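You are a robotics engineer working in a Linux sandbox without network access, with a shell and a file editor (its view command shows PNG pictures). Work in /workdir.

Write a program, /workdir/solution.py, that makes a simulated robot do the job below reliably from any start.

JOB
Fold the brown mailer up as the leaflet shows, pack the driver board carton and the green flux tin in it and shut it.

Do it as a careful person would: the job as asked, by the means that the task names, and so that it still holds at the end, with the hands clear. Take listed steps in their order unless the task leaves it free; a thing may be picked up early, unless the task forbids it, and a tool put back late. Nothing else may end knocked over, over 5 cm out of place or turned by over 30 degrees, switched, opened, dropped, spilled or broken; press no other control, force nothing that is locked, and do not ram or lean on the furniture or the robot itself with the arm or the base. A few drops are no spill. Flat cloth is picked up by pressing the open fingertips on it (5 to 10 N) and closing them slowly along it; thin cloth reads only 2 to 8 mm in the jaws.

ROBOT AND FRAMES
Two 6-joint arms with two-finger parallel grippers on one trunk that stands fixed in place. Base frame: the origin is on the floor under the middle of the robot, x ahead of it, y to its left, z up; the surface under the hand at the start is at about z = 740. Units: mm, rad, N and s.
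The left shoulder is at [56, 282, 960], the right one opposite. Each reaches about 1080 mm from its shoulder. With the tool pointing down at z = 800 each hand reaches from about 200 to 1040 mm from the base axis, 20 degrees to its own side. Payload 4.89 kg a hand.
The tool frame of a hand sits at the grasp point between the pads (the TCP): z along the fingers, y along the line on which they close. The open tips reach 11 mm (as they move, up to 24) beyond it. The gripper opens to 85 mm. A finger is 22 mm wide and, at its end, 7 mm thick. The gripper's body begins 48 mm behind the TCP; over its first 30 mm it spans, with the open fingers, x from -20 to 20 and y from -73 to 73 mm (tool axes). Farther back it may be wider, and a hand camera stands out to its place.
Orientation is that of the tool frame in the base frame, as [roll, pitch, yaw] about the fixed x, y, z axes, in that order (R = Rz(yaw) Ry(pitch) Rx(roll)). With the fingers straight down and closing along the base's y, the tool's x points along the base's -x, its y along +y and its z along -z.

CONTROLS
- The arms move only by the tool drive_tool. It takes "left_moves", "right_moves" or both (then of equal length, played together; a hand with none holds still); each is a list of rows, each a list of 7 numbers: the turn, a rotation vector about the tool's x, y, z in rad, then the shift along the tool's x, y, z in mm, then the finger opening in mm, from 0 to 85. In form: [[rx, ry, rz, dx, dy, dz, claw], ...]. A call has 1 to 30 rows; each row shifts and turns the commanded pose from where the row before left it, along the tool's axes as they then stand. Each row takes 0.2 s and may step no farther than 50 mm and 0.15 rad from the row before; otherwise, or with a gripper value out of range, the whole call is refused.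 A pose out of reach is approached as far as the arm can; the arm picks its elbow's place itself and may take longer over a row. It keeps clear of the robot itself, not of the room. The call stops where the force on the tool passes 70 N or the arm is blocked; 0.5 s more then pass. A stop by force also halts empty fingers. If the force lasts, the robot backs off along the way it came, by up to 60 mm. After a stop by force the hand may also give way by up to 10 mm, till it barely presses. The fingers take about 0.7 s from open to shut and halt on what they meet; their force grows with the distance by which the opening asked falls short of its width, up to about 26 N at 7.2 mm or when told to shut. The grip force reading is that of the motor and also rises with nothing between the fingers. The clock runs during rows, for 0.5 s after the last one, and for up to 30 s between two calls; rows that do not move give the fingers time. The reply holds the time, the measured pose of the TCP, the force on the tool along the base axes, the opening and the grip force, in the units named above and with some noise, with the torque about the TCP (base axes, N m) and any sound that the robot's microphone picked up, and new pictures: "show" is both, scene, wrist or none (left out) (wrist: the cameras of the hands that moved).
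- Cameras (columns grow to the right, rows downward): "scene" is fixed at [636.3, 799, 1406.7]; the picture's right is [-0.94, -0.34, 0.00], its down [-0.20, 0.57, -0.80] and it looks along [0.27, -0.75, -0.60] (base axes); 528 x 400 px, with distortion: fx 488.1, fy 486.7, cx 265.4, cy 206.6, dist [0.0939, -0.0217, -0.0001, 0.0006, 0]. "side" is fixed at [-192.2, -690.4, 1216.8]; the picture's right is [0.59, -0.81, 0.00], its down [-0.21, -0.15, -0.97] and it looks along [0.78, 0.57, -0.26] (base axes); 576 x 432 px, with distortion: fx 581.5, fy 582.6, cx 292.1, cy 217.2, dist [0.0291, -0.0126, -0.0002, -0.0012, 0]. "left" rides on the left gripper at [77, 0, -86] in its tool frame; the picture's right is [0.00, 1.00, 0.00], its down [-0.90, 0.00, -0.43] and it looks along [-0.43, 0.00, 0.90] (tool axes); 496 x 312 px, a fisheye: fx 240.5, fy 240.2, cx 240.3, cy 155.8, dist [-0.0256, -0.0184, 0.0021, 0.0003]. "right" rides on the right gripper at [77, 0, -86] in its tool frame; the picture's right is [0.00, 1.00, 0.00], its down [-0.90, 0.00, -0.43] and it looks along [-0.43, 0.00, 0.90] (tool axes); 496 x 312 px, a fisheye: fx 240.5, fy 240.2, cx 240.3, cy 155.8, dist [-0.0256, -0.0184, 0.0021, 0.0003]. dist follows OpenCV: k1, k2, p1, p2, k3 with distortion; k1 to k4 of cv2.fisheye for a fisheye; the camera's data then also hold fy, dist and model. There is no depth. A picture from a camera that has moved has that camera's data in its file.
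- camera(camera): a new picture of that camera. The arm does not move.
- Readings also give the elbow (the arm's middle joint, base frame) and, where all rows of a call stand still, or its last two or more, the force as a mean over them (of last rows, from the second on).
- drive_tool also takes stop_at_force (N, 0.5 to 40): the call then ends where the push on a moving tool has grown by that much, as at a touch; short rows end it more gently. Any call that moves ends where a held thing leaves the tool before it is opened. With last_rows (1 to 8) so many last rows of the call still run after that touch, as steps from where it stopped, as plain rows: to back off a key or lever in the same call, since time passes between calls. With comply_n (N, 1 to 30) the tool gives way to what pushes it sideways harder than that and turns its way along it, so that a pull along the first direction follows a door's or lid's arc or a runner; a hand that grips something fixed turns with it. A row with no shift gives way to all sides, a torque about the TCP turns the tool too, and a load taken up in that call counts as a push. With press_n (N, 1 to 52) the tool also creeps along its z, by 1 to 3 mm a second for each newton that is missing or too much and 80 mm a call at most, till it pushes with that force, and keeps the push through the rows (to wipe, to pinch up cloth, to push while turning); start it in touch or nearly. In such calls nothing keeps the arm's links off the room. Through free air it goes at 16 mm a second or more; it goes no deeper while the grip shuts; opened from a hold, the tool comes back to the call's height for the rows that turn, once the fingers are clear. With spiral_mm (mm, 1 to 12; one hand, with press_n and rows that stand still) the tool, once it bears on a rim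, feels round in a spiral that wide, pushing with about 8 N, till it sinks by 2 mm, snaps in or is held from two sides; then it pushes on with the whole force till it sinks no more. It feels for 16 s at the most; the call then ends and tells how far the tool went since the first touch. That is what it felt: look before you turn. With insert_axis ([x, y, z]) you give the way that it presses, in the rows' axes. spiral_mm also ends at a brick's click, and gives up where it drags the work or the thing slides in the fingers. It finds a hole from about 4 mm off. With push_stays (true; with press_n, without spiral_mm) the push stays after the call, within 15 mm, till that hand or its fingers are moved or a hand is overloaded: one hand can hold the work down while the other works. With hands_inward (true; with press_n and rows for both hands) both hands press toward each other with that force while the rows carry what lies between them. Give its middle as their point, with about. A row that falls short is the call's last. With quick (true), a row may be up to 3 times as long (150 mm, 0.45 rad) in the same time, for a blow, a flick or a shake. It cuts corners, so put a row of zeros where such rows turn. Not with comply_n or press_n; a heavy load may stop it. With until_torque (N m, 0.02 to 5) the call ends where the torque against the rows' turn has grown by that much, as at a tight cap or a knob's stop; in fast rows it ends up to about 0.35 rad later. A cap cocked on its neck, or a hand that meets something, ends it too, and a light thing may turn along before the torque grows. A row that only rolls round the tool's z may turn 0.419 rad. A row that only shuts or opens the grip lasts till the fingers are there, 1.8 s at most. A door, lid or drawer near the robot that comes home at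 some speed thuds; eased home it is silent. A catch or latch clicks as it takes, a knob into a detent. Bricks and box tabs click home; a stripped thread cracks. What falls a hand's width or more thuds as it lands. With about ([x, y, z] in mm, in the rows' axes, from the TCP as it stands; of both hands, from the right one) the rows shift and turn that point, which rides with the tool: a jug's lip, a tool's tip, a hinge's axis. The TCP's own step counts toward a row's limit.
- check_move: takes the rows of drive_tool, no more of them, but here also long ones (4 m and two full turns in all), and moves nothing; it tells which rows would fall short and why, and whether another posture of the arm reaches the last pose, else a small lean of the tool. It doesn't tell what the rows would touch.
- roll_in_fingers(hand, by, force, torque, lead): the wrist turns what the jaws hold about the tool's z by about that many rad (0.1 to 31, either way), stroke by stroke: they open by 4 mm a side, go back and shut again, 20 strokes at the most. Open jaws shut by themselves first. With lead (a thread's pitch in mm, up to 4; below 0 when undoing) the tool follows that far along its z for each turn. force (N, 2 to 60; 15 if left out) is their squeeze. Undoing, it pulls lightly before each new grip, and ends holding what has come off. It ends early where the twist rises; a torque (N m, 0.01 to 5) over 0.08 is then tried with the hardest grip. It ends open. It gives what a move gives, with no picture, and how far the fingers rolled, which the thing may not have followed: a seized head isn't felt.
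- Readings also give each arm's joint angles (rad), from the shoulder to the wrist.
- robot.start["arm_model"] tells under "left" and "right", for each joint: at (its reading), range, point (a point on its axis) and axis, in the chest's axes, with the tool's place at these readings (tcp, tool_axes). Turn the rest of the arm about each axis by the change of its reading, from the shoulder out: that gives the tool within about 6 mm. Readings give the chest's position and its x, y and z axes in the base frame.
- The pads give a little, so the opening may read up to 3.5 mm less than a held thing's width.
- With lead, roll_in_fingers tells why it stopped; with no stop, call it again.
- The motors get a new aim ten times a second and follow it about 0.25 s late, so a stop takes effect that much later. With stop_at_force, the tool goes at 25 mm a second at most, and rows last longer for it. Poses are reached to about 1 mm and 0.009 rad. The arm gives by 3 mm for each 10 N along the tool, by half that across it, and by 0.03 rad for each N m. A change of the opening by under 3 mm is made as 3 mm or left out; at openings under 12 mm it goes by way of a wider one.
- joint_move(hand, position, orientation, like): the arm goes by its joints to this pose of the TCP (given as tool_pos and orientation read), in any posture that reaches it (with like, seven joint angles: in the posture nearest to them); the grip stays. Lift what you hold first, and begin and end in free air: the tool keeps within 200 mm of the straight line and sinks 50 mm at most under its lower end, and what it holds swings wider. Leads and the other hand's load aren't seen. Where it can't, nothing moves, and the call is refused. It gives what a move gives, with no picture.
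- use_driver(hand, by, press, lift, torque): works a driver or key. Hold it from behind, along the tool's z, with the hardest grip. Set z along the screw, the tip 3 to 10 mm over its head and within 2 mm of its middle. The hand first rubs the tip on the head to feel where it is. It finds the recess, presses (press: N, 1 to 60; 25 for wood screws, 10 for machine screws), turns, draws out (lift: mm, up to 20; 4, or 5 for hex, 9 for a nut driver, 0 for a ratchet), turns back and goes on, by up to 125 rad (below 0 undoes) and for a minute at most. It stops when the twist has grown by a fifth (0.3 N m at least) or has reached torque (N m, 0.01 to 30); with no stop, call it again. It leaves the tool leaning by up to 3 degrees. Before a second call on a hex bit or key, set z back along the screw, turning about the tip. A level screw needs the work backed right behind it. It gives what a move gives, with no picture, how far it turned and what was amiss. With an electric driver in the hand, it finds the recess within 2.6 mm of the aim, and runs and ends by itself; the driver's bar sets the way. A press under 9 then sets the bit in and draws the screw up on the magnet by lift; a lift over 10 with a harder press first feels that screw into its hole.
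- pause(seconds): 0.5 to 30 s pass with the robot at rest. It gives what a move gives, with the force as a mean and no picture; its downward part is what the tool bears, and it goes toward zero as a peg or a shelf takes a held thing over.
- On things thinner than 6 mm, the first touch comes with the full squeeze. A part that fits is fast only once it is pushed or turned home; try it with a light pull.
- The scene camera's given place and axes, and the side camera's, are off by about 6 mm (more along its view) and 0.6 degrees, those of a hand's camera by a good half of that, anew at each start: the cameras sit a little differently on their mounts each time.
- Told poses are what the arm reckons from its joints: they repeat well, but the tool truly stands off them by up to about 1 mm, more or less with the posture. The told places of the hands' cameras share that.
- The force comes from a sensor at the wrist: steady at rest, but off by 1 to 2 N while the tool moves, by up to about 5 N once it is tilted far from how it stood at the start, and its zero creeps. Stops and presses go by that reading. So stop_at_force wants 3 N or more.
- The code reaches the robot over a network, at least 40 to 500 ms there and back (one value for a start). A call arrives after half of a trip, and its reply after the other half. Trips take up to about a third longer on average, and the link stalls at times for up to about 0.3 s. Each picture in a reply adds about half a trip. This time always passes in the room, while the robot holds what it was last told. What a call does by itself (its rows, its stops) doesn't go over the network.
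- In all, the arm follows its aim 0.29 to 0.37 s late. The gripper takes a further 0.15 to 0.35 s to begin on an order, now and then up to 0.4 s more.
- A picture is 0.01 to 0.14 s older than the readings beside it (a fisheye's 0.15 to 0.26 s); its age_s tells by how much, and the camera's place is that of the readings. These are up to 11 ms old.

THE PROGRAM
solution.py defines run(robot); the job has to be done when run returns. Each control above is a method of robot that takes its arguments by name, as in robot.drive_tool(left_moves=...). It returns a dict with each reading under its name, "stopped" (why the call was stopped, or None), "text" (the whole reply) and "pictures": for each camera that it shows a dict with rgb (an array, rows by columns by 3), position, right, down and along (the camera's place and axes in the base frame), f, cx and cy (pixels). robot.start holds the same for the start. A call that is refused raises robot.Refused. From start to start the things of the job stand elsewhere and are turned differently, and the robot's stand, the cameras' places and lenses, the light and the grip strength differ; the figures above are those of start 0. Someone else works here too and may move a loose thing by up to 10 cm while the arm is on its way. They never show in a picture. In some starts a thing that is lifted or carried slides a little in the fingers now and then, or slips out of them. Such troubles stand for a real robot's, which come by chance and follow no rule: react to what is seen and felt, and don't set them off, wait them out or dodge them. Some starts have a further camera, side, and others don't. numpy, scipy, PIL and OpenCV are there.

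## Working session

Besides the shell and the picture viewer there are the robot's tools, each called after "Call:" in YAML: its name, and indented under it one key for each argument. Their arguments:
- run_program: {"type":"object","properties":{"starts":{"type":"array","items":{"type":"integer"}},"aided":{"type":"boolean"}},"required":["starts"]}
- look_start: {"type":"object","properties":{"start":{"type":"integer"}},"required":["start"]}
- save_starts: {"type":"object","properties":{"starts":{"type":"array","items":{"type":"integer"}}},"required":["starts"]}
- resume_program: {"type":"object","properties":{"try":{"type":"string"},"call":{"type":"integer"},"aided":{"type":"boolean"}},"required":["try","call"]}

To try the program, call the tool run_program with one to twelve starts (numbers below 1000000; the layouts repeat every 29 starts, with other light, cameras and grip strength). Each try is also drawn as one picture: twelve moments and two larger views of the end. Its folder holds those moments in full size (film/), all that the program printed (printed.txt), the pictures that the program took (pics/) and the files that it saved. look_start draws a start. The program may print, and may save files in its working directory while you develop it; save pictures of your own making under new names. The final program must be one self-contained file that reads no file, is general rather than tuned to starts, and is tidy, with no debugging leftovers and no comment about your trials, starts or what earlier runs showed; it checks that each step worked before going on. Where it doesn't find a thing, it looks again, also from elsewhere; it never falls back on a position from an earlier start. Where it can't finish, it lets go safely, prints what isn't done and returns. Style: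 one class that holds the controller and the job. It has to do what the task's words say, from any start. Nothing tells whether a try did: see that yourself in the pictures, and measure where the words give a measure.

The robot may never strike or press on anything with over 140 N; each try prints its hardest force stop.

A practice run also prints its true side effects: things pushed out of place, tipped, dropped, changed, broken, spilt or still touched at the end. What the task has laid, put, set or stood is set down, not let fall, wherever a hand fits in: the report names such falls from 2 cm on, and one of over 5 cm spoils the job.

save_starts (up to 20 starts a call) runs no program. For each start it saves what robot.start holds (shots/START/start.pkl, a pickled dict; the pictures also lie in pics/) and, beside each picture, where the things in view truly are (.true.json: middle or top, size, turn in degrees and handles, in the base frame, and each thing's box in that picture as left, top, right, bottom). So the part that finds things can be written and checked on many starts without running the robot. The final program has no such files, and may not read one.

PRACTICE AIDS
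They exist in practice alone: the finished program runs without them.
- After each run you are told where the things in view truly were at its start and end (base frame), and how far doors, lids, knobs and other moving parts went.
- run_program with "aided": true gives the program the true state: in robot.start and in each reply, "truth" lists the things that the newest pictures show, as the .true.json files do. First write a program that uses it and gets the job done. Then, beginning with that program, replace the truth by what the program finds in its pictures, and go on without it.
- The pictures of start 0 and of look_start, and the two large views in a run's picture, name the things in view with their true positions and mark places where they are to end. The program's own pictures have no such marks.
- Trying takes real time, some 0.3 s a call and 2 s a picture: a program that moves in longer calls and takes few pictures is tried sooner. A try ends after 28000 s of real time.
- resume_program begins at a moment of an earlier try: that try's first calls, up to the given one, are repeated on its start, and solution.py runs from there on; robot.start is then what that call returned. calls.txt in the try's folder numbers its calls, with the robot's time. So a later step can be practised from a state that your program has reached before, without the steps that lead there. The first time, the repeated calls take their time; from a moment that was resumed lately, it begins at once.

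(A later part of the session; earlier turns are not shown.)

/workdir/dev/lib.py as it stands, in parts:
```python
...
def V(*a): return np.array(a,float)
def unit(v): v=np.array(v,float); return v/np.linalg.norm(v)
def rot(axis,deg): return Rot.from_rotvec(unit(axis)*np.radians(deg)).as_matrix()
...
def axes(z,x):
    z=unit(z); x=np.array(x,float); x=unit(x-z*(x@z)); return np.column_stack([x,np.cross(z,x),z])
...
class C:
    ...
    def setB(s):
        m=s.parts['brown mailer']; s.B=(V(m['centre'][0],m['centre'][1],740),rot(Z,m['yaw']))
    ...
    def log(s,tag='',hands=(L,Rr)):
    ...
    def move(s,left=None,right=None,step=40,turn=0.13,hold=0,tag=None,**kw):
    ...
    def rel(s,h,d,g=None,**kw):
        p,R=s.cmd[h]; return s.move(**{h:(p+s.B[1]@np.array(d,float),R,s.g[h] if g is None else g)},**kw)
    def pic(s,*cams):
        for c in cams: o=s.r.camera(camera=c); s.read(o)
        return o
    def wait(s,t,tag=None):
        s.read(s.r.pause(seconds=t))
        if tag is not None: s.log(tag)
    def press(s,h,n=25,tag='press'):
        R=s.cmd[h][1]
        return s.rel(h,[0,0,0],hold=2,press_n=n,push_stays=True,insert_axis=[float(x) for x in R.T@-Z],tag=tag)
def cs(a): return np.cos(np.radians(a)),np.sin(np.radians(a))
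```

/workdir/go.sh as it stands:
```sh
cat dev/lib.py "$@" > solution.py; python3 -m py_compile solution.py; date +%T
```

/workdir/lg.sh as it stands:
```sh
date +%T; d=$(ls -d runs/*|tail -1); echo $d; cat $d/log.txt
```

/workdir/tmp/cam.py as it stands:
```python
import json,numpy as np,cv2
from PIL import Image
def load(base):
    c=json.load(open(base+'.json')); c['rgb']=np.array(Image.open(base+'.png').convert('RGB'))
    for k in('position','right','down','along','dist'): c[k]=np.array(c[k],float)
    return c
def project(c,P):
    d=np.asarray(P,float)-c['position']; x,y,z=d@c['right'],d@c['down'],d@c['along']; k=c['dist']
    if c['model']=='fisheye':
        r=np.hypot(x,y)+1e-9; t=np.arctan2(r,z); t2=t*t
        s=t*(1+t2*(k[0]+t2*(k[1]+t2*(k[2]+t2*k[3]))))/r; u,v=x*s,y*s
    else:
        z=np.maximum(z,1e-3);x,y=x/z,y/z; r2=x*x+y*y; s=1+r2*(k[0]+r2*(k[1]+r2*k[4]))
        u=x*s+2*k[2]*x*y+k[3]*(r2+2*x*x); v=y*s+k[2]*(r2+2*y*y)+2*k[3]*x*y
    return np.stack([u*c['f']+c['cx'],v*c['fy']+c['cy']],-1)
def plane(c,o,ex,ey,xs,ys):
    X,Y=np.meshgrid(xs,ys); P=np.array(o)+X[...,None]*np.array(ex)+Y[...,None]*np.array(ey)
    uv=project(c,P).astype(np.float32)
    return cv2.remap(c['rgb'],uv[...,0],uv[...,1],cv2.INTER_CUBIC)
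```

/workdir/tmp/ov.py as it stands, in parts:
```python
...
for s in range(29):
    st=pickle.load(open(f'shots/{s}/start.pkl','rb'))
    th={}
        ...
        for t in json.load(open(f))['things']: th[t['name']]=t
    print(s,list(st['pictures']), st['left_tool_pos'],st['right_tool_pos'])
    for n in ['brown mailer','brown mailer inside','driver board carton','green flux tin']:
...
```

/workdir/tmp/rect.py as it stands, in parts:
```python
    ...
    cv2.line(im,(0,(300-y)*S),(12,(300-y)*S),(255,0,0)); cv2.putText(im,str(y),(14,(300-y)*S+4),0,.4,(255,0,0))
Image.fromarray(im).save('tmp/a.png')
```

Call:
run_program:
  starts: [3]
  aided: true

```text
start 3: the program ran to its end; ended at 28 s after 16 calls; force stops 0; side effects: mailer is still touched; picture: runs/008_start3/film.png
truly, at the start (base frame, mm): brown mailer middle [785.0, 204.0, 741.0], turned -89.0 degrees; driver board carton middle [734.0, -98.0, 748.0], turned -85.0 degrees; brown mailer inside top [789.0, 204.0, 743.0], turned -89.0 degrees; green flux tin middle [921.0, -22.0, 748.0], turned -5.0 degrees; duster middle [749.0, -226.0, 757.0], its own corners [[815.0, -136.0, 741.0], [849.0, -231.0, 746.0], [680.0, -238.0, 749.0], [695.0, -149.0, 741.0]], 25% lying open; brown mailer left front ear middle [699.0, 318.0, 741.0], turned to -0.0 degrees (shut 90.0, open 0.0); brown mailer front wall middle [699.0, 204.0, 741.0], turned to 0.0 degrees (shut 90.0, open 0.0); brown mailer left outer wall middle [783.0, 327.0, 741.0], turned to -0.0 degrees (shut 90.0, open 0.0); brown mailer left wall top middle [783.0, 359.0, 741.0], turned to 0.0 degrees (shut 90.0, open 0.0); brown mailer left inner wall middle [783.0, 391.0, 741.0], turned to 0.0 degrees (shut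 90.0, open 0.0); brown mailer right inner wall middle [787.0, 18.0, 741.0], turned to 0.0 degrees (shut 90.0, open 0.0); brown mailer right front ear middle [702.0, 89.0, 741.0], turned to -0.0 degrees (shut 90.0, open 0.0); brown mailer right wall top middle [786.0, 50.0, 741.0], turned to 0.0 degrees (shut 90.0, open 0.0); green wax stick middle [940.0, -190.0, 775.0], turned -90.0 degrees; brown mailer left back ear middle [868.0, 320.0, 741.0], turned to 0.0 degrees (shut 90.0, open 0.0); blue polishing block middle [940.0, -260.0, 766.0], turned -90.0 degrees
truly, at the end (base frame, mm): brown mailer middle [790.0, 206.0, 741.0], turned -90.0 degrees; driver board carton middle [734.0, -98.0, 748.0], turned -85.0 degrees; brown mailer inside top [794.0, 206.0, 743.0], turned -90.0 degrees; green flux tin middle [921.0, -22.0, 748.0], turned -5.0 degrees; brown mailer front wall middle [705.0, 206.0, 742.0], turned to 0.0 degrees (shut 90.0, open 0.0); brown mailer right outer wall middle [789.0, 83.0, 741.0], turned to 0.0 degrees (shut 90.0, open 0.0); brown mailer right back ear middle [873.0, 90.0, 742.0], turned to 0.1 degrees (shut 90.0, open 0.0); brown mailer back wall middle [875.0, 205.0, 741.0], turned to 0.0 degrees (shut 90.0, open 0.0); brown mailer right wall top middle [789.0, 51.0, 742.0], turned to -0.0 degrees (shut 90.0, open 0.0); brown mailer left front ear middle [706.0, 321.0, 742.0], turned to -0.0 degrees (shut 90.0, open 0.0); brown mailer right front ear middle [705.0, 92.0, 742.0], turned to 0.0 degrees (shut 90.0, open 0.0); brown mailer right inner wall middle [788.0, 19.0, 742.0], turned to -0.0 degrees (shut 90.0, open 0.0); brown mailer right lid wing middle [959.0, 101.0, 742.0], turned to -0.0 degrees (shut 90.0, open 0.0);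 brown mailer lid middle [959.0, 205.0, 742.0], turned to -0.0 degrees (shut 90.0, open 0.0); brown mailer left outer wall middle [791.0, 328.0, 742.0], turned to 0.3 degrees (shut 90.0, open 0.0); brown mailer left wall top middle [791.0, 361.0, 742.0], turned to -0.0 degrees (shut 90.0, open 0.0)
truly, parts that move: brown mailer left front ear turns from 90 (shut) to 0 (open) degrees: -0 at the start, -0 to -0 on the way, -0 at the end; brown mailer front wall turns from 90 (shut) to 0 (open) degrees: 0 at the start, 0 to 10.7 on the way, 0 at the end; brown mailer left outer wall turns from 90 (shut) to 0 (open) degrees: -0 at the start, -0 to 0.3 on the way, 0.3 at the end; brown mailer left wall top turns from 90 (shut) to 0 (open) degrees: 0 at the start, 0 to 0 on the way, -0 at the end; brown mailer left inner wall turns from 90 (shut) to 0 (open) degrees: 0 at the start, 0 to 0 on the way, 0 at the end; brown mailer right inner wall turns from 90 (shut) to 0 (open) degrees: 0 at the start, 0 to 0 on the way, -0 at the end; brown mailer right front ear turns from 90 (shut) to 0 (open) degrees: -0 at the start, -0 to -0 on the way, 0 at the end; brown mailer right wall top turns from 90 (shut) to 0 (open) degrees: 0 at the start, 0 to 0 on the way, -0 at the end
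```

```bash
cd /workdir; sh lg.sh
```

```text
10:18:29
runs/008_start3
[low] 4s L(-20.4 -134.9 10.4)g0F(0.2 0.4 0.0) R(49.4 24.1 8.1)g0F(-1.5 1.6 -1.0) |box(0 0 1)0 
[press] 5s LF(-0 0 0) R(49.1 24.5 2.5)g0F(2.6 -6.5 21.0) |box(-1 0 1)0 
[out] 8s L(-20.4 -131.3 0.6)g0F(0.0 0.3 -0.3) RF(2 -10 38) |box(-1 1 1)0 
[edge] 10s L(-20.6 -123.2 -0.2)g0e(-1 -3 0)F(-1.8 -8.3 2.6) RF(2 -7 38) |box(-1 2 1)0 
[2] 11s L(-20.8 -122.9 0.6)g0e(-1 -2 -1)F(-1.7 -5.6 -0.8) RF(2 -7 39) |box(-1 2 1)-1 fw=1
[5] 12s L(-20.7 -122.9 2.7)g0e(-1 -2 -1)F(-1.6 -5.1 -1.5) RF(2 -7 38) |box(-1 2 1)-1 fw=3
[15] 14s L(-19.8 -118.3 13.7)g0F(-0.3 -0.1 0.0) RF(1 -5 39) |box(-1 3 1)-1 
[out] 16s L(-20.3 -131.1 -0.2)g0F(0.3 0.1 -0.1) RF(1 -5 38) |box(-1 3 1)-1 
[edge] 18s L(-20.3 -122.3 -0.1)g0e(-0 -4 1)F(-1.3 -9.7 3.4) RF(1 -4 38) |box(-1 3 1)-1 
[2] 19s L(-20.5 -121.9 0.1)g0e(-0 -3 -1)F(-1.5 -8.5 -0.8) RF(1 -3 38) |box(-1 3 1)-1 
[5] 20s L(-21.0 -121.4 2.2)g0e(-1 -3 -2)F(-1.2 -8.8 -1.4) RF(1 -3 38) |box(-2 4 1)-1 fw=2
[15] 22s L(-21.4 -119.8 10.7)g0e(-1 -3 -2)F(-2.4 -9.8 -1.9) RF(0 -2 38) |box(-2 4 1)-1 fw=11
[45] 24s L(-20.2 -101.3 33.7)g0F(0.4 0.2 -0.6) RF(0 -2 39) |box(-2 5 1)-1 
[90] 26s L(-20.1 -66.9 45.1)g0F(0.1 0.5 -0.4) RF(0 -2 40) |box(-2 5 1)-1 
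[rel] 28s L(-20.5 -101.6 29.3)g0F(0.2 0.7 -0.5) RF(0 -2 40) |box(-2 5 1)-1 
```

```bash
cd /workdir; cat > tmp/top.py <<'E'
import sys,pickle; sys.path.insert(0,'tmp')
from cam import *
W=Image.new('RGB',(4*500,3*400))
for k,s in enumerate([0,3,9,11,13,17,22,24,28,20,10,18]):
    st=pickle.load(open(f'shots/{s}/start.pkl','rb'))
    c=st['pictures']['scene']
    ys=np.arange(700,-550,-2.5); xs=np.arange(1400,400,-2.5)
    im=plane(c,[0,0,740],[0,1,0],[1,0,0],ys,xs)
    for x in range(500,1400,100): cv2.line(im,(0,int((1400-x)/2.5)),(500,int((1400-x)/2.5)),(255,0,0) if x in(600,1000) else (90,0,0))
    for y in range(-500,700,100): cv2.line(im,(int((700-y)/2.5),0),(int((700-y)/2.5),400),(255,0,0) if y in(0,500) else (90,0,0))
    cv2.putText(im,str(s),(5,25),0,.8,(255,255,0),2)
    W.paste(Image.fromarray(im),(k%4*500,k//4*400))
W.save('tmp/a.png')
E
python3 tmp/top.py
cat > dev/kin.py <<'E'
import numpy as np,pickle
from scipy.spatial.transform import Rotation as Rot
class Arm:
    def __init__(s,m):
        k=[0,1,3,4,5,6]
        s.at=np.array(m['at'])[k]; s.rng=np.array(m['range'])[k]; s.pt=np.array(m['point'])[k]+[0,0,960]; s.ax=np.array(m['axis'])[k]
        s.ax/=np.linalg.norm(s.ax,axis=1)[:,None]
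        s.tcp=np.array(m['tcp'])+[0,0,960]; s.R=Rot.from_matrix(np.array(m['tool_axes']).T).as_matrix()
    def fk(s,q):
        R=np.eye(3); t=np.zeros(3); P=[];A=[]
        for i in range(6):
            P.append(R@s.pt[i]+t); A.append(R@s.ax[i])
            Q=Rot.from_rotvec(s.ax[i]*(q[i]-s.at[i])).as_matrix()
            t=R@(s.pt[i]-Q@s.pt[i])+t; R=R@Q
        return R@s.tcp+t,R@s.R,np.array(P),np.array(A)
    def ik(s,p,R,q=None,n=60):
        q=(s.at if q is None else q).copy()
        for _ in range(n):
            t,Q,P,A=s.fk(q); e=np.r_[p-t,200*Rot.from_matrix(R@Q.T).as_rotvec()]
            if np.linalg.norm(e)<0.05: break
            J=np.c_[np.cross(A,t-P),200*A].T
            d=J.T@np.linalg.solve(J@J.T+100*np.eye(6),e); q=q+d*min(1,0.3/np.abs(d).max())
            q=np.clip(q,s.rng[:,0],s.rng[:,1])
        return q,np.linalg.norm(e)
st=pickle.load(open('/workdir/shots/0/start.pkl','rb'))
ARM={h:Arm(st['arm_model'][h]) for h in('left','right')}
E
python3 - <<'E'
import sys; sys.path.insert(0,'dev')
from kin import *; from lib import *
for tilt in (0,20,40):
  print('right arm, tilt toward +y',tilt)
  for x in (560,620,680,740,800,860,920,980):
    R=axes(V(0,np.sin(np.radians(tilt)),-np.cos(np.radians(tilt))),V(-1,0,0)); q=None; best=None
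    for y in range(-200,500,10):
        q,e=ARM['right'].ik(V(x,y,745)-R[:,2]*24,R,q)
        if e>1 or q[2]<0.25: break
        best=y
    print('  x',x,'ymax',best,end=';')
  print()
E
```

```text
right arm, tilt toward +y 0
  x 560 ymax 350;  x 620 ymax 300;  x 680 ymax 250;  x 740 ymax 190;  x 800 ymax 120;  x 860 ymax 30;  x 920 ymax -100;  x 980 ymax None;
right arm, tilt toward +y 20
  x 560 ymax 430;  x 620 ymax 390;  x 680 ymax 340;  x 740 ymax 280;  x 800 ymax 210;  x 860 ymax 120;  x 920 ymax -10;  x 980 ymax None;
right arm, tilt toward +y 40
  x 560 ymax 490;  x 620 ymax 460;  x 680 ymax 410;  x 740 ymax 350;  x 800 ymax 280;  x 860 ymax 190;  x 920 ymax 70;  x 980 ymax None;
```

View /workdir/tmp/a.png

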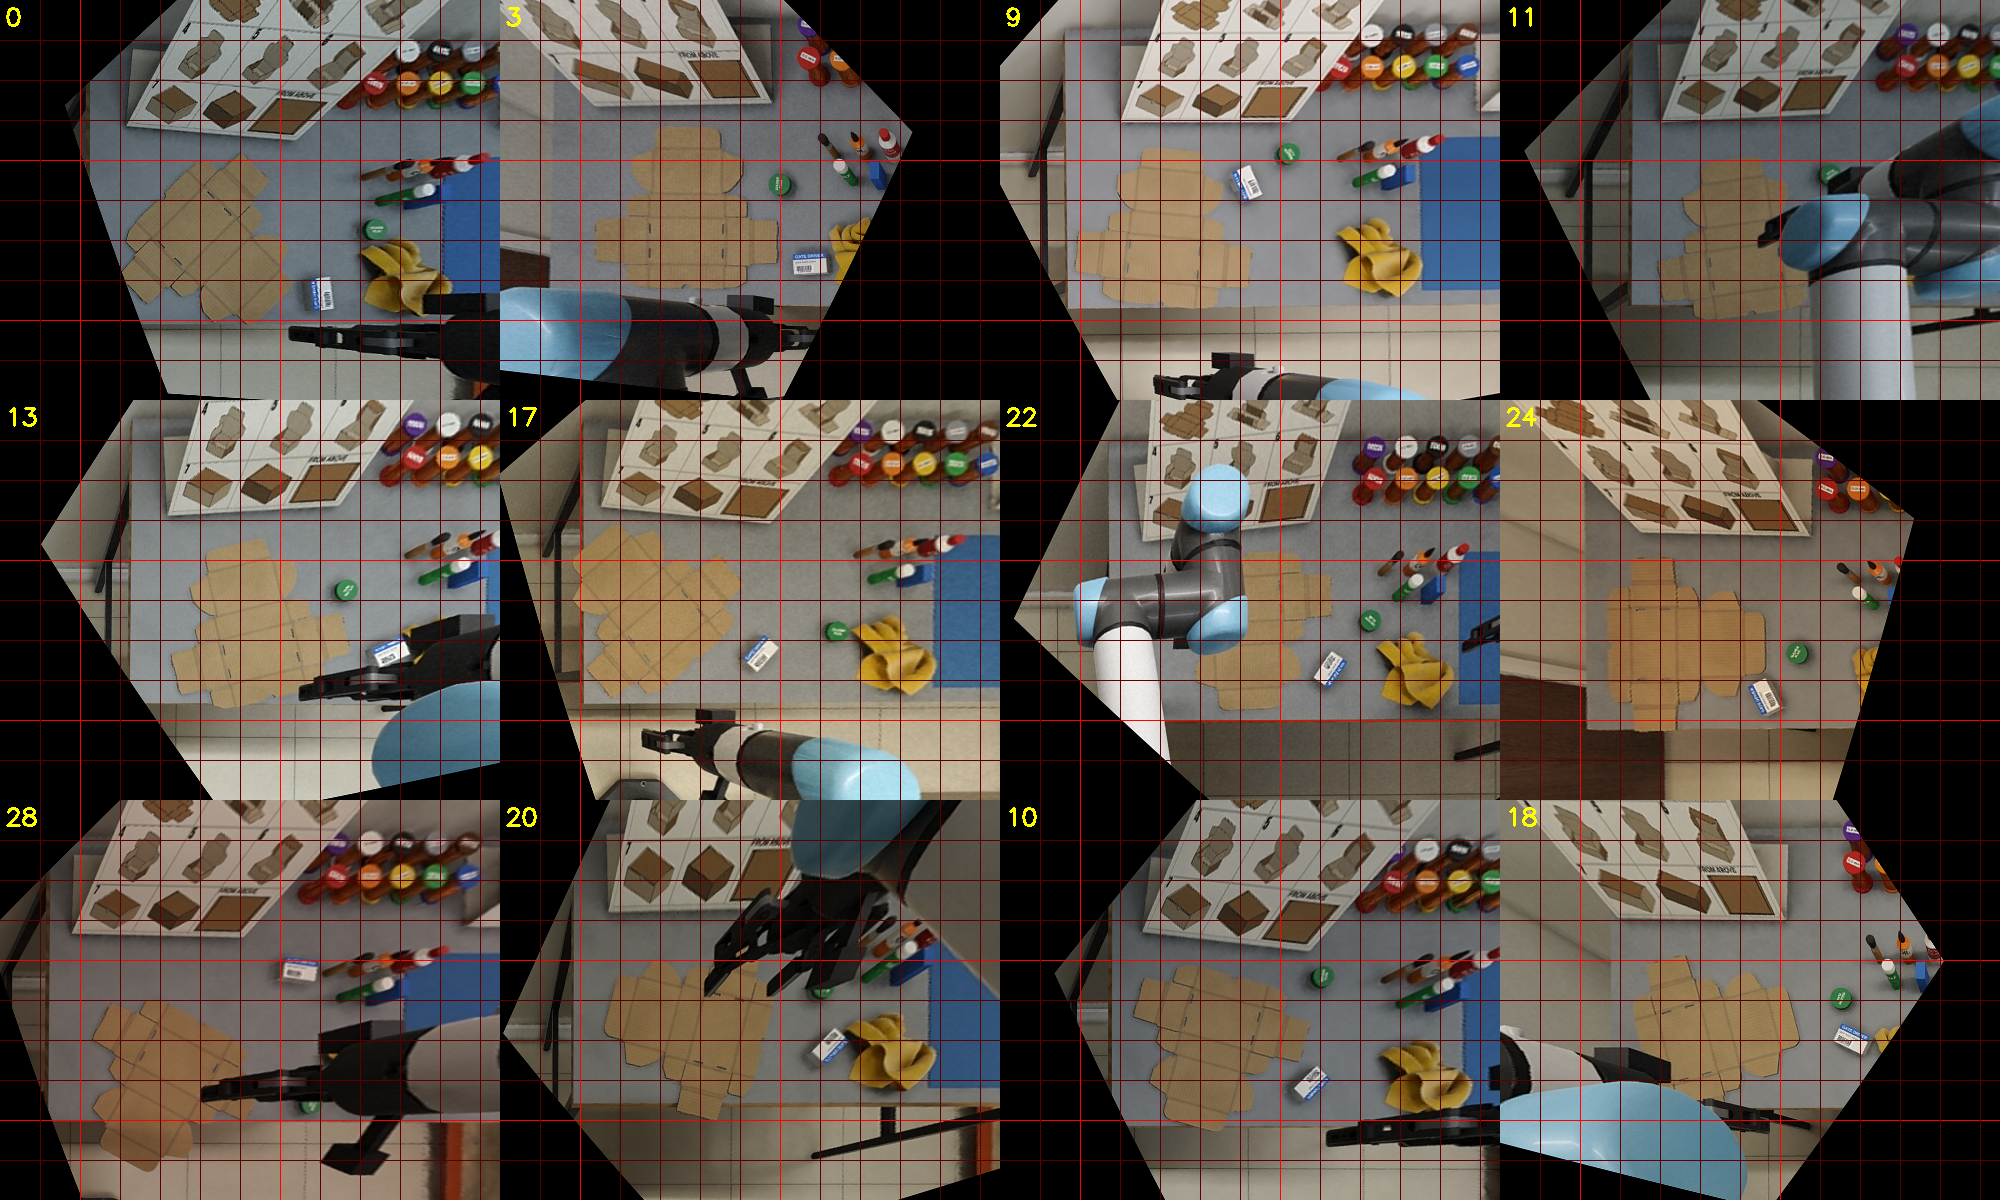

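```bash
cd /workdir; cat > tmp/hand.py <<'E'
import sys; sys.path.insert(0,'tmp')
from cam import *
S=3; W=Image.new('RGB',(4*480,560))
for k,n in enumerate(['020','024','029','033']):
    c=load(f'runs/003_start3/pics/{n}_right')
    c['rgb']=(255*(c['rgb']/255.)**0.5).astype(np.uint8)
    S=2
    im=plane(c,[700,100,900],[-1,0,0],[0,0,-1],np.arange(-120,120,1/S),np.arange(-240,40,1/S))
    for x in range(-120,121,20): cv2.line(im,((x+120)*S,0),((x+120)*S,560),(255,0,0) if x==0 else (120,60,60)); cv2.putText(im,str(x),((x+120)*S-10,550),0,.35,(255,255,0))
    for z in range(-240,41,20): cv2.line(im,(0,(z+240)*S),(480,(z+240)*S),(255,0,0) if z==0 else (120,60,60)); cv2.putText(im,str(z),(2,(z+240)*S+4),0,.35,(255,255,0))
    W.paste(Image.fromarray(im),(k*480,0))
W.save('tmp/a.png')
E
python3 tmp/hand.py
```

```text
(no output)
```

View /workdir/tmp/a.png

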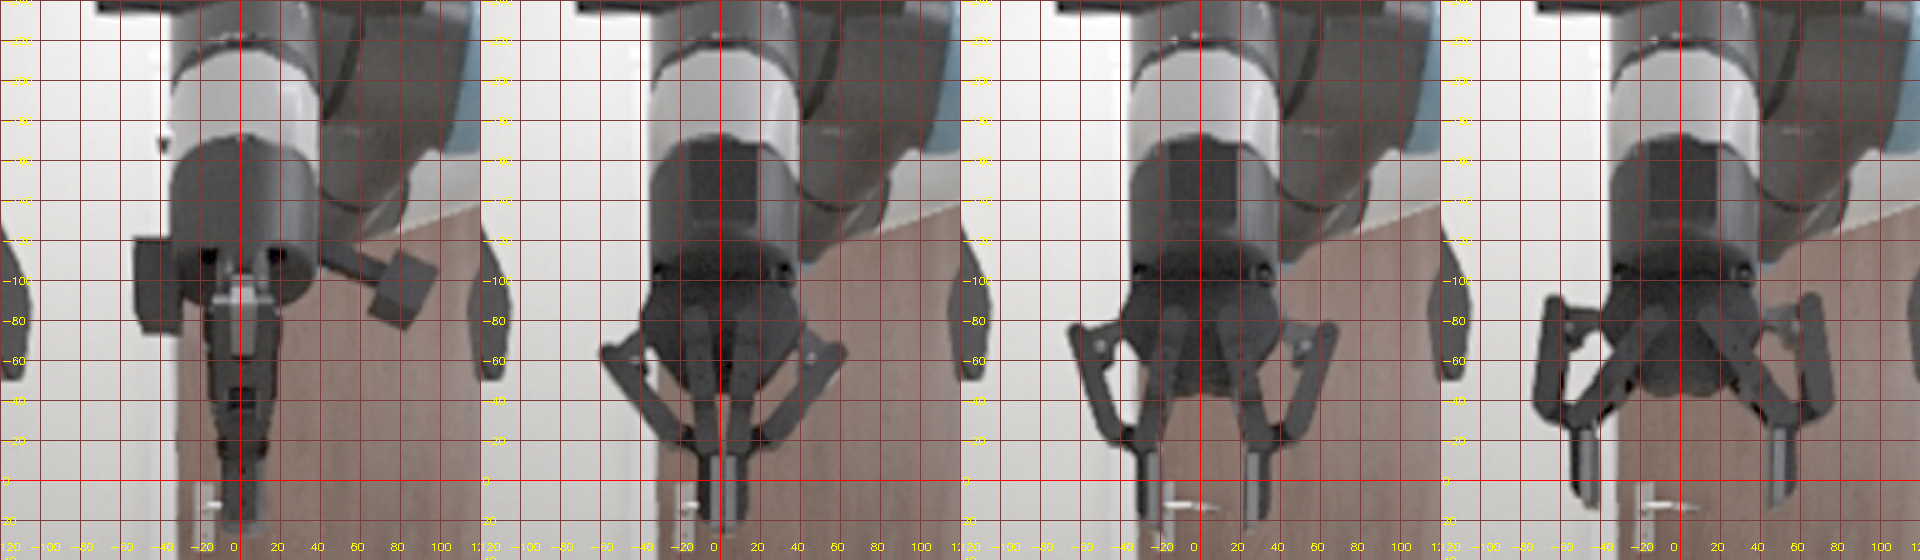

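```bash
cd /workdir; cat > dev/e1.py <<'E'
def lean(out,a,cam=1):
    """hand leaning toward 'out' by a degrees; cam=1: camera on the out side"""
    out=V(*out,0); c,s=cs(a)
    return axes(-out*s-Z*c,cam*(out*c-Z*s))
def run(robot):
    c=C(robot); c.setB()
    D=axes(-Z,-Y)
    c.move(left=[c.W([0,40,100],D,g=85),c.W([0,40,6],D,g=85)],tag='low')
    c.press(L,12)
    p,R=c.cmd[L]
    c.move(left=(p+V(-85,-24,0),rot(Z,-1)@R,85),step=10,press_n=12,tag='drag')
    c.rel(L,[0,0,40],tag='up')
    c.pic('left'); c.setB(); c.out(c.B[0])
    RH=axes(V(-0.45,-0.15,-1),V(0.3,-1,0))
    X0=-30
    P=lambda a,r,l: c.W([X0,-56.5-r*cs(a)[0],3+r*cs(a)[1]],lean((0,-1),l),off=V(-11,0,0))
    c.move(left=[P(35,150,30),P(0,100,60),P(-20,80,60),P(-30,50,60)],right=[c.W([60,35,100],RH),c.W([60,35,7],RH)],tag='low')
    c.press(Rr,30)
    c.move(left=P(-10,45,60),step=5,tag='a')
    for a in (10,20,30,45):
        c.move(left=P(a,45,min(60,75-a)),step=5,tag=str(a))
    c.move(left=P(0,45,60),step=10,tag='rel')
    c.move(left=[P(a,45,max(0,min(60,75-a))) for a in (15,30,45,60,75,90)],step=10,tag='90')
    c.move(left=[P(a,45,max(0,min(60,75-a))) for a in (75,60,45,30)],step=10,tag='rel')
    Q=lambda a:P(a,45,0)
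    c.move(left=[P(a,45,max(0,min(60,75-a))) for a in (45,60,75,90,105,120)],step=10,tag='120')
    c.move(left=[Q(a) for a in (100,80,60,40)],step=15,tag='rel')
    c.move(left=[Q(a) for a in (60,80,100,120,135,150)],step=15,tag='150')
    c.move(left=[Q(a) for a in (135,120,100,80,60,40)],step=15,tag='rel')
    c.wait(3,'wait')
    c.move(left=[Q(a) for a in (60,80,100,120,135,150,165)],step=15,tag='165')
    c.wait(2,'hold')
    c.move(left=[Q(a) for a in (150,135,120,100,80,60,40)],step=15,tag='rel')
    c.wait(5,'wait')
E
sh go.sh dev/e1.py
```

```text
10:21:23
```

Call:
run_program:
  starts: [3]
  aided: true

```text
start 3: the program ran to its end; ended at 62 s after 24 calls; force stops 0; side effects: mailer is still touched; picture: runs/009_start3/film.png
truly, at the start (base frame, mm): brown mailer middle [785.0, 204.0, 741.0], turned -89.0 degrees; driver board carton middle [734.0, -98.0, 748.0], turned -85.0 degrees; brown mailer inside top [789.0, 204.0, 743.0], turned -89.0 degrees; green flux tin middle [921.0, -22.0, 748.0], turned -5.0 degrees; duster middle [749.0, -226.0, 757.0], its own corners [[815.0, -136.0, 741.0], [849.0, -231.0, 746.0], [680.0, -238.0, 749.0], [695.0, -149.0, 741.0]], 25% lying open; brown mailer left front ear middle [699.0, 318.0, 741.0], turned to -0.0 degrees (shut 90.0, open 0.0); brown mailer front wall middle [699.0, 204.0, 741.0], turned to 0.0 degrees (shut 90.0, open 0.0); brown mailer left outer wall middle [783.0, 327.0, 741.0], turned to -0.0 degrees (shut 90.0, open 0.0); brown mailer left wall top middle [783.0, 359.0, 741.0], turned to 0.0 degrees (shut 90.0, open 0.0); brown mailer left inner wall middle [783.0, 391.0, 741.0], turned to 0.0 degrees (shut 90.0, open 0.0); brown mailer right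 inner wall middle [787.0, 18.0, 741.0], turned to 0.0 degrees (shut 90.0, open 0.0); brown mailer right front ear middle [702.0, 89.0, 741.0], turned to -0.0 degrees (shut 90.0, open 0.0); brown mailer right wall top middle [786.0, 50.0, 741.0], turned to 0.0 degrees (shut 90.0, open 0.0); green wax stick middle [940.0, -190.0, 775.0], turned -90.0 degrees; brown mailer left back ear middle [868.0, 320.0, 741.0], turned to 0.0 degrees (shut 90.0, open 0.0); blue polishing block middle [940.0, -260.0, 766.0], turned -90.0 degrees
truly, at the end (base frame, mm): brown mailer middle [717.0, 190.0, 741.0], turned -91.0 degrees; driver board carton middle [734.0, -98.0, 748.0], turned -85.0 degrees; brown mailer inside top [721.0, 190.0, 743.0], turned -91.0 degrees; green flux tin middle [921.0, -22.0, 748.0], turned -5.0 degrees; brown mailer front wall middle [658.0, 191.0, 770.0], turned to 86.4 degrees (shut 90.0, open 0.0); brown mailer right back ear middle [799.0, 75.0, 742.0], turned to 0.4 degrees (shut 90.0, open 0.0); brown mailer right outer wall middle [715.0, 68.0, 742.0], turned to 0.1 degrees (shut 90.0, open 0.0); brown mailer back wall middle [802.0, 189.0, 742.0], turned to 0.1 degrees (shut 90.0, open 0.0); brown mailer right wall top middle [715.0, 36.0, 742.0], turned to -0.0 degrees (shut 90.0, open 0.0); brown mailer left front ear middle [648.0, 303.0, 768.0], turned to -29.2 degrees (shut 90.0, open 0.0); brown mailer right front ear middle [645.0, 80.0, 768.0], turned to -29.2 degrees (shut 90.0, open 0.0); brown mailer right inner wall middle [714.0, 4.0, 742.0], turned to -0.0 degrees (shut 90.0, open 0.0); brown mailer right lid wing middle [886.0, 85.0, 742.0], turned to 0.2 degrees (shut 90.0, open 0.0); brown mailer lid middle [886.0, 188.0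, 742.0], turned to -0.1 degrees (shut 90.0, open 0.0); brown mailer left outer wall middle [718.0, 313.0, 742.0], turned to 0.0 degrees (shut 90.0, open 0.0); brown mailer left wall top middle [719.0, 345.0, 742.0], turned to -0.1 degrees (shut 90.0, open 0.0)
truly, parts that move: brown mailer left front ear turns from 90 (shut) to 0 (open) degrees: -0 at the start, -61.5 to 0.4 on the way, -29.2 at the end; brown mailer front wall turns from 90 (shut) to 0 (open) degrees: 0 at the start, 0 to 155.9 on the way, 86.4 at the end; brown mailer left outer wall turns from 90 (shut) to 0 (open) degrees: -0 at the start, -0 to 0.2 on the way, 0 at the end; brown mailer left wall top turns from 90 (shut) to 0 (open) degrees: 0 at the start, -0.1 to 0 on the way, -0.1 at the end; brown mailer left inner wall turns from 90 (shut) to 0 (open) degrees: 0 at the start, 0 to 0 on the way, 0 at the end; brown mailer right inner wall turns from 90 (shut) to 0 (open) degrees: 0 at the start, 0 to 0 on the way, -0 at the end; brown mailer right front ear turns from 90 (shut) to 0 (open) degrees: -0 at the start, -61.5 to 0.4 on the way, -29.2 at the end; brown mailer right wall top turns from 90 (shut) to 0 (open) degrees: 0 at the start, 0 to 0 on the way, -0 at the end
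```

```bash
cd /workdir; sh lg.sh
```

```text
10:24:20
runs/009_start3
[low] 3s L(-0.1 40.2 6.3)g85F(-0.2 0.7 -0.4) RF(-1 -0 -0) |box(0 0 1)0 
[press] 5s L(0.1 40.1 2.7)g86F(-1.1 -5.0 15.7) RF(-0 -0 -1) |box(0 0 1)0 
[drag] 7s L(21.4 -42.4 1.6)g88F(-0.6 4.3 12.5) RF(-0 -0 -1) |box(15 -72 1)0 
   NOTE stopped in row 1 (left hand): the held thing left the tool; the commanded pose is now the measured one
[up] 8s L(22.2 -45.4 33.3)g85F(0.1 0.1 -0.6) RF(0 0 -1) STOP row 1 (left hand): the held thing left the tool; the commanded pose i |box(15 -73 1)0 
[712. 188. 740.]
[low] 13s L(-29.9 -106.0 -31.3)g0F(-3.6 -0.2 2.9) R(59.9 34.8 7.5)g0F(-1.3 1.2 -1.4) |box(0 0 1)0 
[press] 14s LF(-4 -0 3) R(59.6 34.7 2.5)g0F(1.0 -5.8 22.6) |box(-1 0 1)0 
[a] 17s L(-30.1 -106.5 -13.6)g0F(-3.2 -0.7 2.5) RF(1 -6 28) |box(-1 1 1)0 fw=3
[10] 18s L(-30.4 -106.1 0.7)g0F(-3.7 -0.5 -1.5) RF(0 -5 29) |box(-1 1 2)0 t1 bw=1 fw=13
[20] 20s L(-29.5 -105.9 10.4)g0F(-3.5 -0.5 -2.5) RF(0 -5 29) |box(-1 1 3)0 t1 bw=2 fw=21
[30] 21s L(-30.0 -103.8 18.3)g0F(-3.9 -2.2 -2.0) RF(-0 -4 28) |box(-1 2 2)-1 t1 bw=1 fw=32
[45] 23s L(-30.0 -99.0 29.9)g0F(-2.5 -2.5 -2.6) RF(-0 -3 29) |box(-2 3 2)-1 fw=46
[rel] 25s L(-30.1 -107.4 -5.5)g0F(-3.7 0.1 3.1) RF(-1 -3 29) |box(-2 3 1)-1 fw=21
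[90] 29s L(-29.8 -69.8 50.2)g0e(0 -2 2)F(1.7 -3.5 0.1) RF(-2 -2 29) |box(-2 4 1)-2 fw=84
[rel] 32s L(-30.3 -103.9 18.8)g0F(-2.4 -0.1 2.2) RF(-2 -1 28) |box(-2 4 1)-2 fw=41
[120] 36s L(-29.6 -47.2 45.0)g0e(0 -2 3)F(1.4 -2.6 2.0) RF(-2 -1 28) |box(-2 4 1)-2 fw=111
[rel] 38s L(-29.7 -102.2 33.2)g0F(0.2 0.5 0.0) RF(-2 -1 29) |box(-2 4 1)-2 fw=56
[150] 41s L(-29.7 -30.1 30.4)g0e(0 -2 5)F(-0.4 -5.7 7.9) RF(-2 0 28) |box(-2 4 1)-2 fw=139 lfe=-8 rfe=-8
[rel] 44s L(-29.8 -101.9 33.2)g0F(-0.1 0.3 -0.5) RF(-2 -0 29) |box(-2 4 1)-2 fw=71 lfe=-1 rfe=-1
[wait] 48s L(-29.9 -102.0 33.2)g0F(0.1 0.3 -0.3) R(58.7 37.4 2.4)g0e(-1 3 -0)F(-1.7 -0.4 28.8) |box(-2 4 1)-2 fw=71 lfe=-1 rfe=-1
[165] 51s L(-29.6 -26.7 25.2)g0e(0 -3 11)F(-1.4 -13.6 22.9) RF(-3 2 29) |box(-2 5 1)-2 fw=147 lfe=-25 rfe=-25
[hold] 54s L(-29.4 -23.4 19.6)g0e(0 1 5)F(0.2 -0.7 9.8) R(58.7 37.6 2.4)g0e(-1 3 -0)F(-2.5 0.6 30.0) |box(-2 5 1)-2 fw=156 lfe=-62 rfe=-62
[rel] 57s L(-29.8 -102.3 33.0)g0F(0.3 0.7 0.0) RF(-2 0 30) |box(-2 5 1)-2 fw=86 lfe=-29 rfe=-29
[wait] 62s L(-29.9 -102.4 32.9)g0F(0.4 0.6 0.1) R(58.8 37.6 2.4)g0e(-1 3 -0)F(-2.3 0.4 30.2) |box(-2 5 1)-2 fw=86 lfe=-29 rfe=-29
```

```bash
cd /workdir; sed -n 14,24p runs/009_start3/calls.txt; cat >> dev/lib.py <<'E'
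def lean(out,a,cam=1):
    """hand leaning toward 'out' by a degrees; cam=1: camera on the out side"""
    out=V(*out,0); c,s=cs(a)
    return axes(-out*s-Z*c,cam*(out*c-Z*s))
E
cat > dev/e2.py <<'E'
def run(robot):
    c=C(robot); c.pic('left'); c.setB(); c.log('start')
    X0=-30
    Q=lambda a:c.W([X0,-56.5-45*cs(a)[0],3+45*cs(a)[1]],lean((0,-1),0),off=V(-11,0,0))
    for hold in (0,0,0,3,10,25):
        c.move(left=[Q(a) for a in (80,100,120,135)],step=25,tag='135')
        if hold: c.wait(hold,f'hold {hold}')
        c.move(left=[Q(a) for a in (120,100,80,60,45)],step=25,tag='rel')
    c.wait(20,'wait')
E
sh go.sh dev/e2.py
```

```text
14 29.1 s drive_tool
15 32.2 s drive_tool
16 36.0 s drive_tool
17 38.5 s drive_tool
18 41.4 s drive_tool
19 44.2 s drive_tool
20 47.9 s pause
21 50.9 s drive_tool
22 53.6 s pause
23 56.7 s drive_tool
24 62.4 s pause
10:25:30
```

Call:
resume_program:
  try: "009_start3"
  call: 17
  aided: true

```text
start 3: the program ran to its end; ended at 122 s after 17 calls; force stops 0; side effects: mailer is still touched; picture: runs/010_start3/film.png
truly, at the start (base frame, mm): brown mailer middle [785.0, 204.0, 741.0], turned -89.0 degrees; driver board carton middle [734.0, -98.0, 748.0], turned -85.0 degrees; brown mailer inside top [789.0, 204.0, 743.0], turned -89.0 degrees; green flux tin middle [921.0, -22.0, 748.0], turned -5.0 degrees; duster middle [749.0, -226.0, 757.0], its own corners [[815.0, -136.0, 741.0], [849.0, -231.0, 746.0], [680.0, -238.0, 749.0], [695.0, -149.0, 741.0]], 25% lying open; brown mailer left front ear middle [699.0, 318.0, 741.0], turned to -0.0 degrees (shut 90.0, open 0.0); brown mailer front wall middle [699.0, 204.0, 741.0], turned to 0.0 degrees (shut 90.0, open 0.0); brown mailer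 left outer wall middle [783.0, 327.0, 741.0], turned to -0.0 degrees (shut 90.0, open 0.0); brown mailer left wall top middle [783.0, 359.0, 741.0], turned to 0.0 degrees (shut 90.0, open 0.0); brown mailer left inner wall middle [783.0, 391.0, 741.0], turned to 0.0 degrees (shut 90.0, open 0.0); brown mailer right inner wall middle [787.0, 18.0, 741.0], turned to 0.0 degrees (shut 90.0, open 0.0); brown mailer right front ear middle [702.0, 89.0, 741.0], turned to -0.0 degrees (shut 90.0, open 0.0); brown mailer right wall top middle [786.0, 50.0, 741.0], turned to 0.0 degrees (shut 90.0, open 0.0); green wax stick middle [940.0, -190.0, 775.0], turned -90.0 degrees; brown mailer left back ear middle [868.0, 320.0, 741.0], turned to 0.0 degrees (shut 90.0, open 0.0); blue polishing block middle [940.0, -260.0, 766.0], turned -90.0 degrees
truly, at the end (base frame, mm): brown mailer middle [717.0, 191.0, 741.0], turned -91.0 degrees; driver board carton middle [734.0, -98.0, 748.0], turned -85.0 degrees; brown mailer inside top [721.0, 191.0, 743.0], turned -91.0 degrees; green flux tin middle [921.0, -22.0, 748.0], turned -5.0 degrees; brown mailer front wall middle [656.0, 192.0, 770.0], turned to 79.7 degrees (shut 90.0, open 0.0); brown mailer right back ear middle [799.0, 74.0, 742.0], turned to 0.4 degrees (shut 90.0, open 0.0); brown mailer right outer wall middle [715.0, 68.0, 742.0], turned to 0.1 degrees (shut 90.0, open 0.0); brown mailer back wall middle [803.0, 189.0, 742.0], turned to 0.1 degrees (shut 90.0, open 0.0); brown mailer right wall top middle [715.0, 36.0, 742.0], turned to -0.0 degrees (shut 90.0, open 0.0); brown mailer left front ear middle [658.0, 306.0, 769.0], turned to -0.1 degrees (shut 90.0, open 0.0); brown mailer right front ear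 middle [654.0, 77.0, 769.0], turned to -0.1 degrees (shut 90.0, open 0.0); brown mailer right inner wall middle [714.0, 4.0, 742.0], turned to -0.0 degrees (shut 90.0, open 0.0); brown mailer right lid wing middle [886.0, 85.0, 742.0], turned to 0.2 degrees (shut 90.0, open 0.0); brown mailer left outer wall middle [719.0, 313.0, 742.0], turned to 0.0 degrees (shut 90.0, open 0.0); brown mailer lid middle [887.0, 188.0, 742.0], turned to -0.1 degrees (shut 90.0, open 0.0); brown mailer left wall top middle [720.0, 346.0, 742.0], turned to -0.0 degrees (shut 90.0, open 0.0)
truly, parts that move: brown mailer left front ear turns from 90 (shut) to 0 (open) degrees: -0 at the start, -0.1 to 0.4 on the way, -0.1 at the end; brown mailer front wall turns from 90 (shut) to 0 (open) degrees: 0 at the start, 0 to 134.2 on the way, 79.7 at the end; brown mailer left outer wall turns from 90 (shut) to 0 (open) degrees: -0 at the start, -0 to 0.2 on the way, 0 at the end; brown mailer left wall top turns from 90 (shut) to 0 (open) degrees: 0 at the start, -0.1 to 0 on the way, -0 at the end; brown mailer left inner wall turns from 90 (shut) to 0 (open) degrees: 0 at the start, 0 to 0 on the way, 0 at the end; brown mailer right inner wall turns from 90 (shut) to 0 (open) degrees: 0 at the start, 0 to 0 on the way, -0 at the end; brown mailer right front ear turns from 90 (shut) to 0 (open) degrees: -0 at the start, -0.1 to 0.4 on the way, -0.1 at the end; brown mailer right wall top turns from 90 (shut) to 0 (open) degrees: 0 at the start, 0 to 0 on the way, -0 at the end
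```

```bash
cd /workdir; sh lg.sh
```

```text
10:29:46
runs/010_start3
[start] 38s L(-24.4 -106.9 33.1)g0F(0.2 0.5 0.0) R(59.4 35.2 2.4)g0F(-1.9 -1.0 28.9) |box(0 0 1)0 fw=56
[135] 41s L(-29.5 -37.0 35.2)g0F(1.2 -3.4 1.0) RF(-2 -0 29) |box(0 0 1)0 fw=134
[rel] 42s L(-29.9 -99.7 35.1)g0F(-0.0 0.3 -0.2) RF(-2 -1 29) |box(0 0 1)0 fw=67
[135] 44s L(-29.8 -37.0 34.9)g0F(0.8 -2.8 1.2) RF(-2 -1 28) |box(0 0 1)0 fw=134
[rel] 46s L(-30.1 -99.2 34.4)g0F(0.2 0.6 -0.2) RF(-2 -0 29) |box(0 0 1)0 fw=71
[135] 48s L(-29.9 -36.6 34.9)g0F(-0.3 -2.9 0.9) RF(-2 -0 29) |box(-0 1 1)0 fw=134
[rel] 50s L(-29.8 -99.4 34.6)g0F(0.3 0.5 0.0) RF(-2 -0 29) |box(-0 1 1)0 fw=73
[135] 52s L(-29.8 -37.2 35.0)g0F(1.5 -2.9 1.2) RF(-2 -0 29) |box(-0 1 1)0 fw=134
[hold 3] 56s L(-29.9 -36.8 34.7)g0F(0.9 -2.5 1.5) R(59.4 35.4 2.4)g0F(-2.3 -0.0 28.5) |box(-0 1 1)0 fw=134
[rel] 57s L(-29.8 -99.5 34.3)g0F(-0.0 0.7 -0.2) RF(-2 -0 28) |box(-0 1 1)0 fw=78
[135] 59s L(-29.8 -36.7 34.4)g0F(0.8 -2.7 1.5) RF(-2 -0 29) |box(-1 1 1)0 fw=134
[hold 10] 70s L(-29.9 -36.4 34.4)g0F(0.7 -2.1 1.4) R(59.4 35.5 2.4)g0F(-2.5 0.4 28.6) |box(-1 1 1)0 fw=134
[rel] 72s L(-30.0 -99.4 34.2)g0F(0.1 0.1 -0.3) RF(-2 0 28) |box(-1 1 1)0 fw=80
[135] 74s L(-29.9 -36.9 34.6)g0F(-0.5 -2.4 1.4) RF(-2 0 29) |box(-1 1 1)0 fw=134
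[hold 25] 99s L(-30.2 -36.4 34.7)g0F(0.3 -1.4 1.7) R(59.3 35.7 2.4)g0F(-2.4 0.9 28.4) |box(-1 1 1)0 fw=134
[rel] 101s L(-29.8 -99.6 34.1)g0F(-0.3 0.8 -0.1) RF(-2 1 29) |box(-1 1 1)0 fw=80
[wait] 122s L(-29.7 -99.6 34.0)g0F(-0.3 0.7 0.2) R(59.3 35.7 2.4)g0F(-2.6 0.9 28.6) |box(-1 1 1)0 fw=80
```

```bash
cd /workdir; cat >> dev/lib.py <<'E'
TIP=np.array([[sx*11,sy*7.5,0] for sx in(-1,1) for sy in(-1,1)]+[[sx*10,sy*13,-6] for sx in(-1,1) for sy in(-1,1)],float)
def hand(d,cam):
    """d: from tip to wrist; cam: side on which the camera stands"""
    return axes(-unit(d),cam)
def tilt(out,a): 
    c,s=cs(a); return unit(V(*out,0))*s+Z*c
def touch(p,n,R,gap=1.5):
    """tip centre when the tip rests on the plane through p with normal n"""
    return V(*p)+n*(gap+np.max(-(TIP@R.T)@n))
SIDE={L:-1,Rr:1}
OTHER={L:Rr,Rr:L}
class J(C):
    def ready(s,h,z=170):
        k=SIDE[h]; return s.W([k*190,-60,z],hand(tilt((k,0),25),-Y))
    def hold(s,h,x,y,a=30,n=30,**kw):
        k=SIDE[h]; R=hand(tilt((k,0),a),-Y); p=touch((x,y,3),Z,R,4)
        s.move(**{h:[s.W(p+Z*75,R),s.W(p+Z*15,R),s.W(p,R)]},**kw)
        s.press(h,n)
    def lift(s,h,z=75):
        p,R=s.cmd[h]; return (p+Z*z,R,s.g[h])
    def drag(s,goal):
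        for _ in range(2):
            s.setB(); D=hand(Z,-Y)
            if np.linalg.norm(s.B[0][:2]-goal)<3: break
            s.move(left=[s.W([0,35,60],D,g=70),s.W([0,35,6],D,g=70)])
            s.press(L,12); p,R=s.cmd[L]; Q=rot(Z,-90)@s.B[1].T
            s.move(left=(V(*goal,740)+Q@(p-s.B[0]),Q@R,70),step=10,hold=1,press_n=12,tag='drag')
            s.rel(L,[0,0,40],tag='up')
        s.setB()
    def back(s):
        P=hand(tilt((-1,0),60),Z)
        peg=lambda a,x=-58,r=186: s.W([x,56.5+r*cs(a)[0]+12*cs(a)[1],1.5+r*cs(a)[1]-22*cs(a)[0]],P)
        S=hand(tilt((1,0),20),-Y)
        s.move(left=[s.W([-140,200,120],hand(tilt((-1,0),30),-Y+X)),s.W([-115,243,50],P),s.W([-105,243,13],P)],right=[s.W([40,-95,60],S),s.W([40,-95,10],S)],tag='pre')
        s.move(right=s.W([40,-95,-14],S),step=6,tag='seesaw')
        s.pic('left'); s.out(s.parts.get('tuck flap'),s.parts.get('lid'))
        s.move(left=s.W([-58,243,13],P),step=15,tag='under')
        s.move(right=s.W([40,-95,15],S),step=8,tag='rel')
        s.hold(Rr,45,15)
        s.move(left=[peg(a) for a in range(15,51,5)],tag='50')
        s.move(left=[peg(a) for a in range(55,101,5)],tag='100')
        s.pic('scene')
        s.move(left=[peg(a) for a in range(90,39,-10)],tag='40')
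        s.move(right=s.lift(Rr,30)); s.hold(Rr,172,20)
        s.move(left=[peg(a) for a in range(45,136,5)],tag='135')
        s.wait(2,'hold'); s.pic('scene')
        s.move(left=[peg(a) for a in range(125,59,-10)]+[peg(60,-130)],tag='60')
E
cat > dev/e2.py <<'E'
def run(robot):
    c=J(robot); c.setB()
    c.drag(V(668,180)); c.move(left=c.ready(L),right=c.ready(Rr),tag='ready')
    c.back()
E
sh go.sh dev/e2.py
```

```text
10:47:14
```

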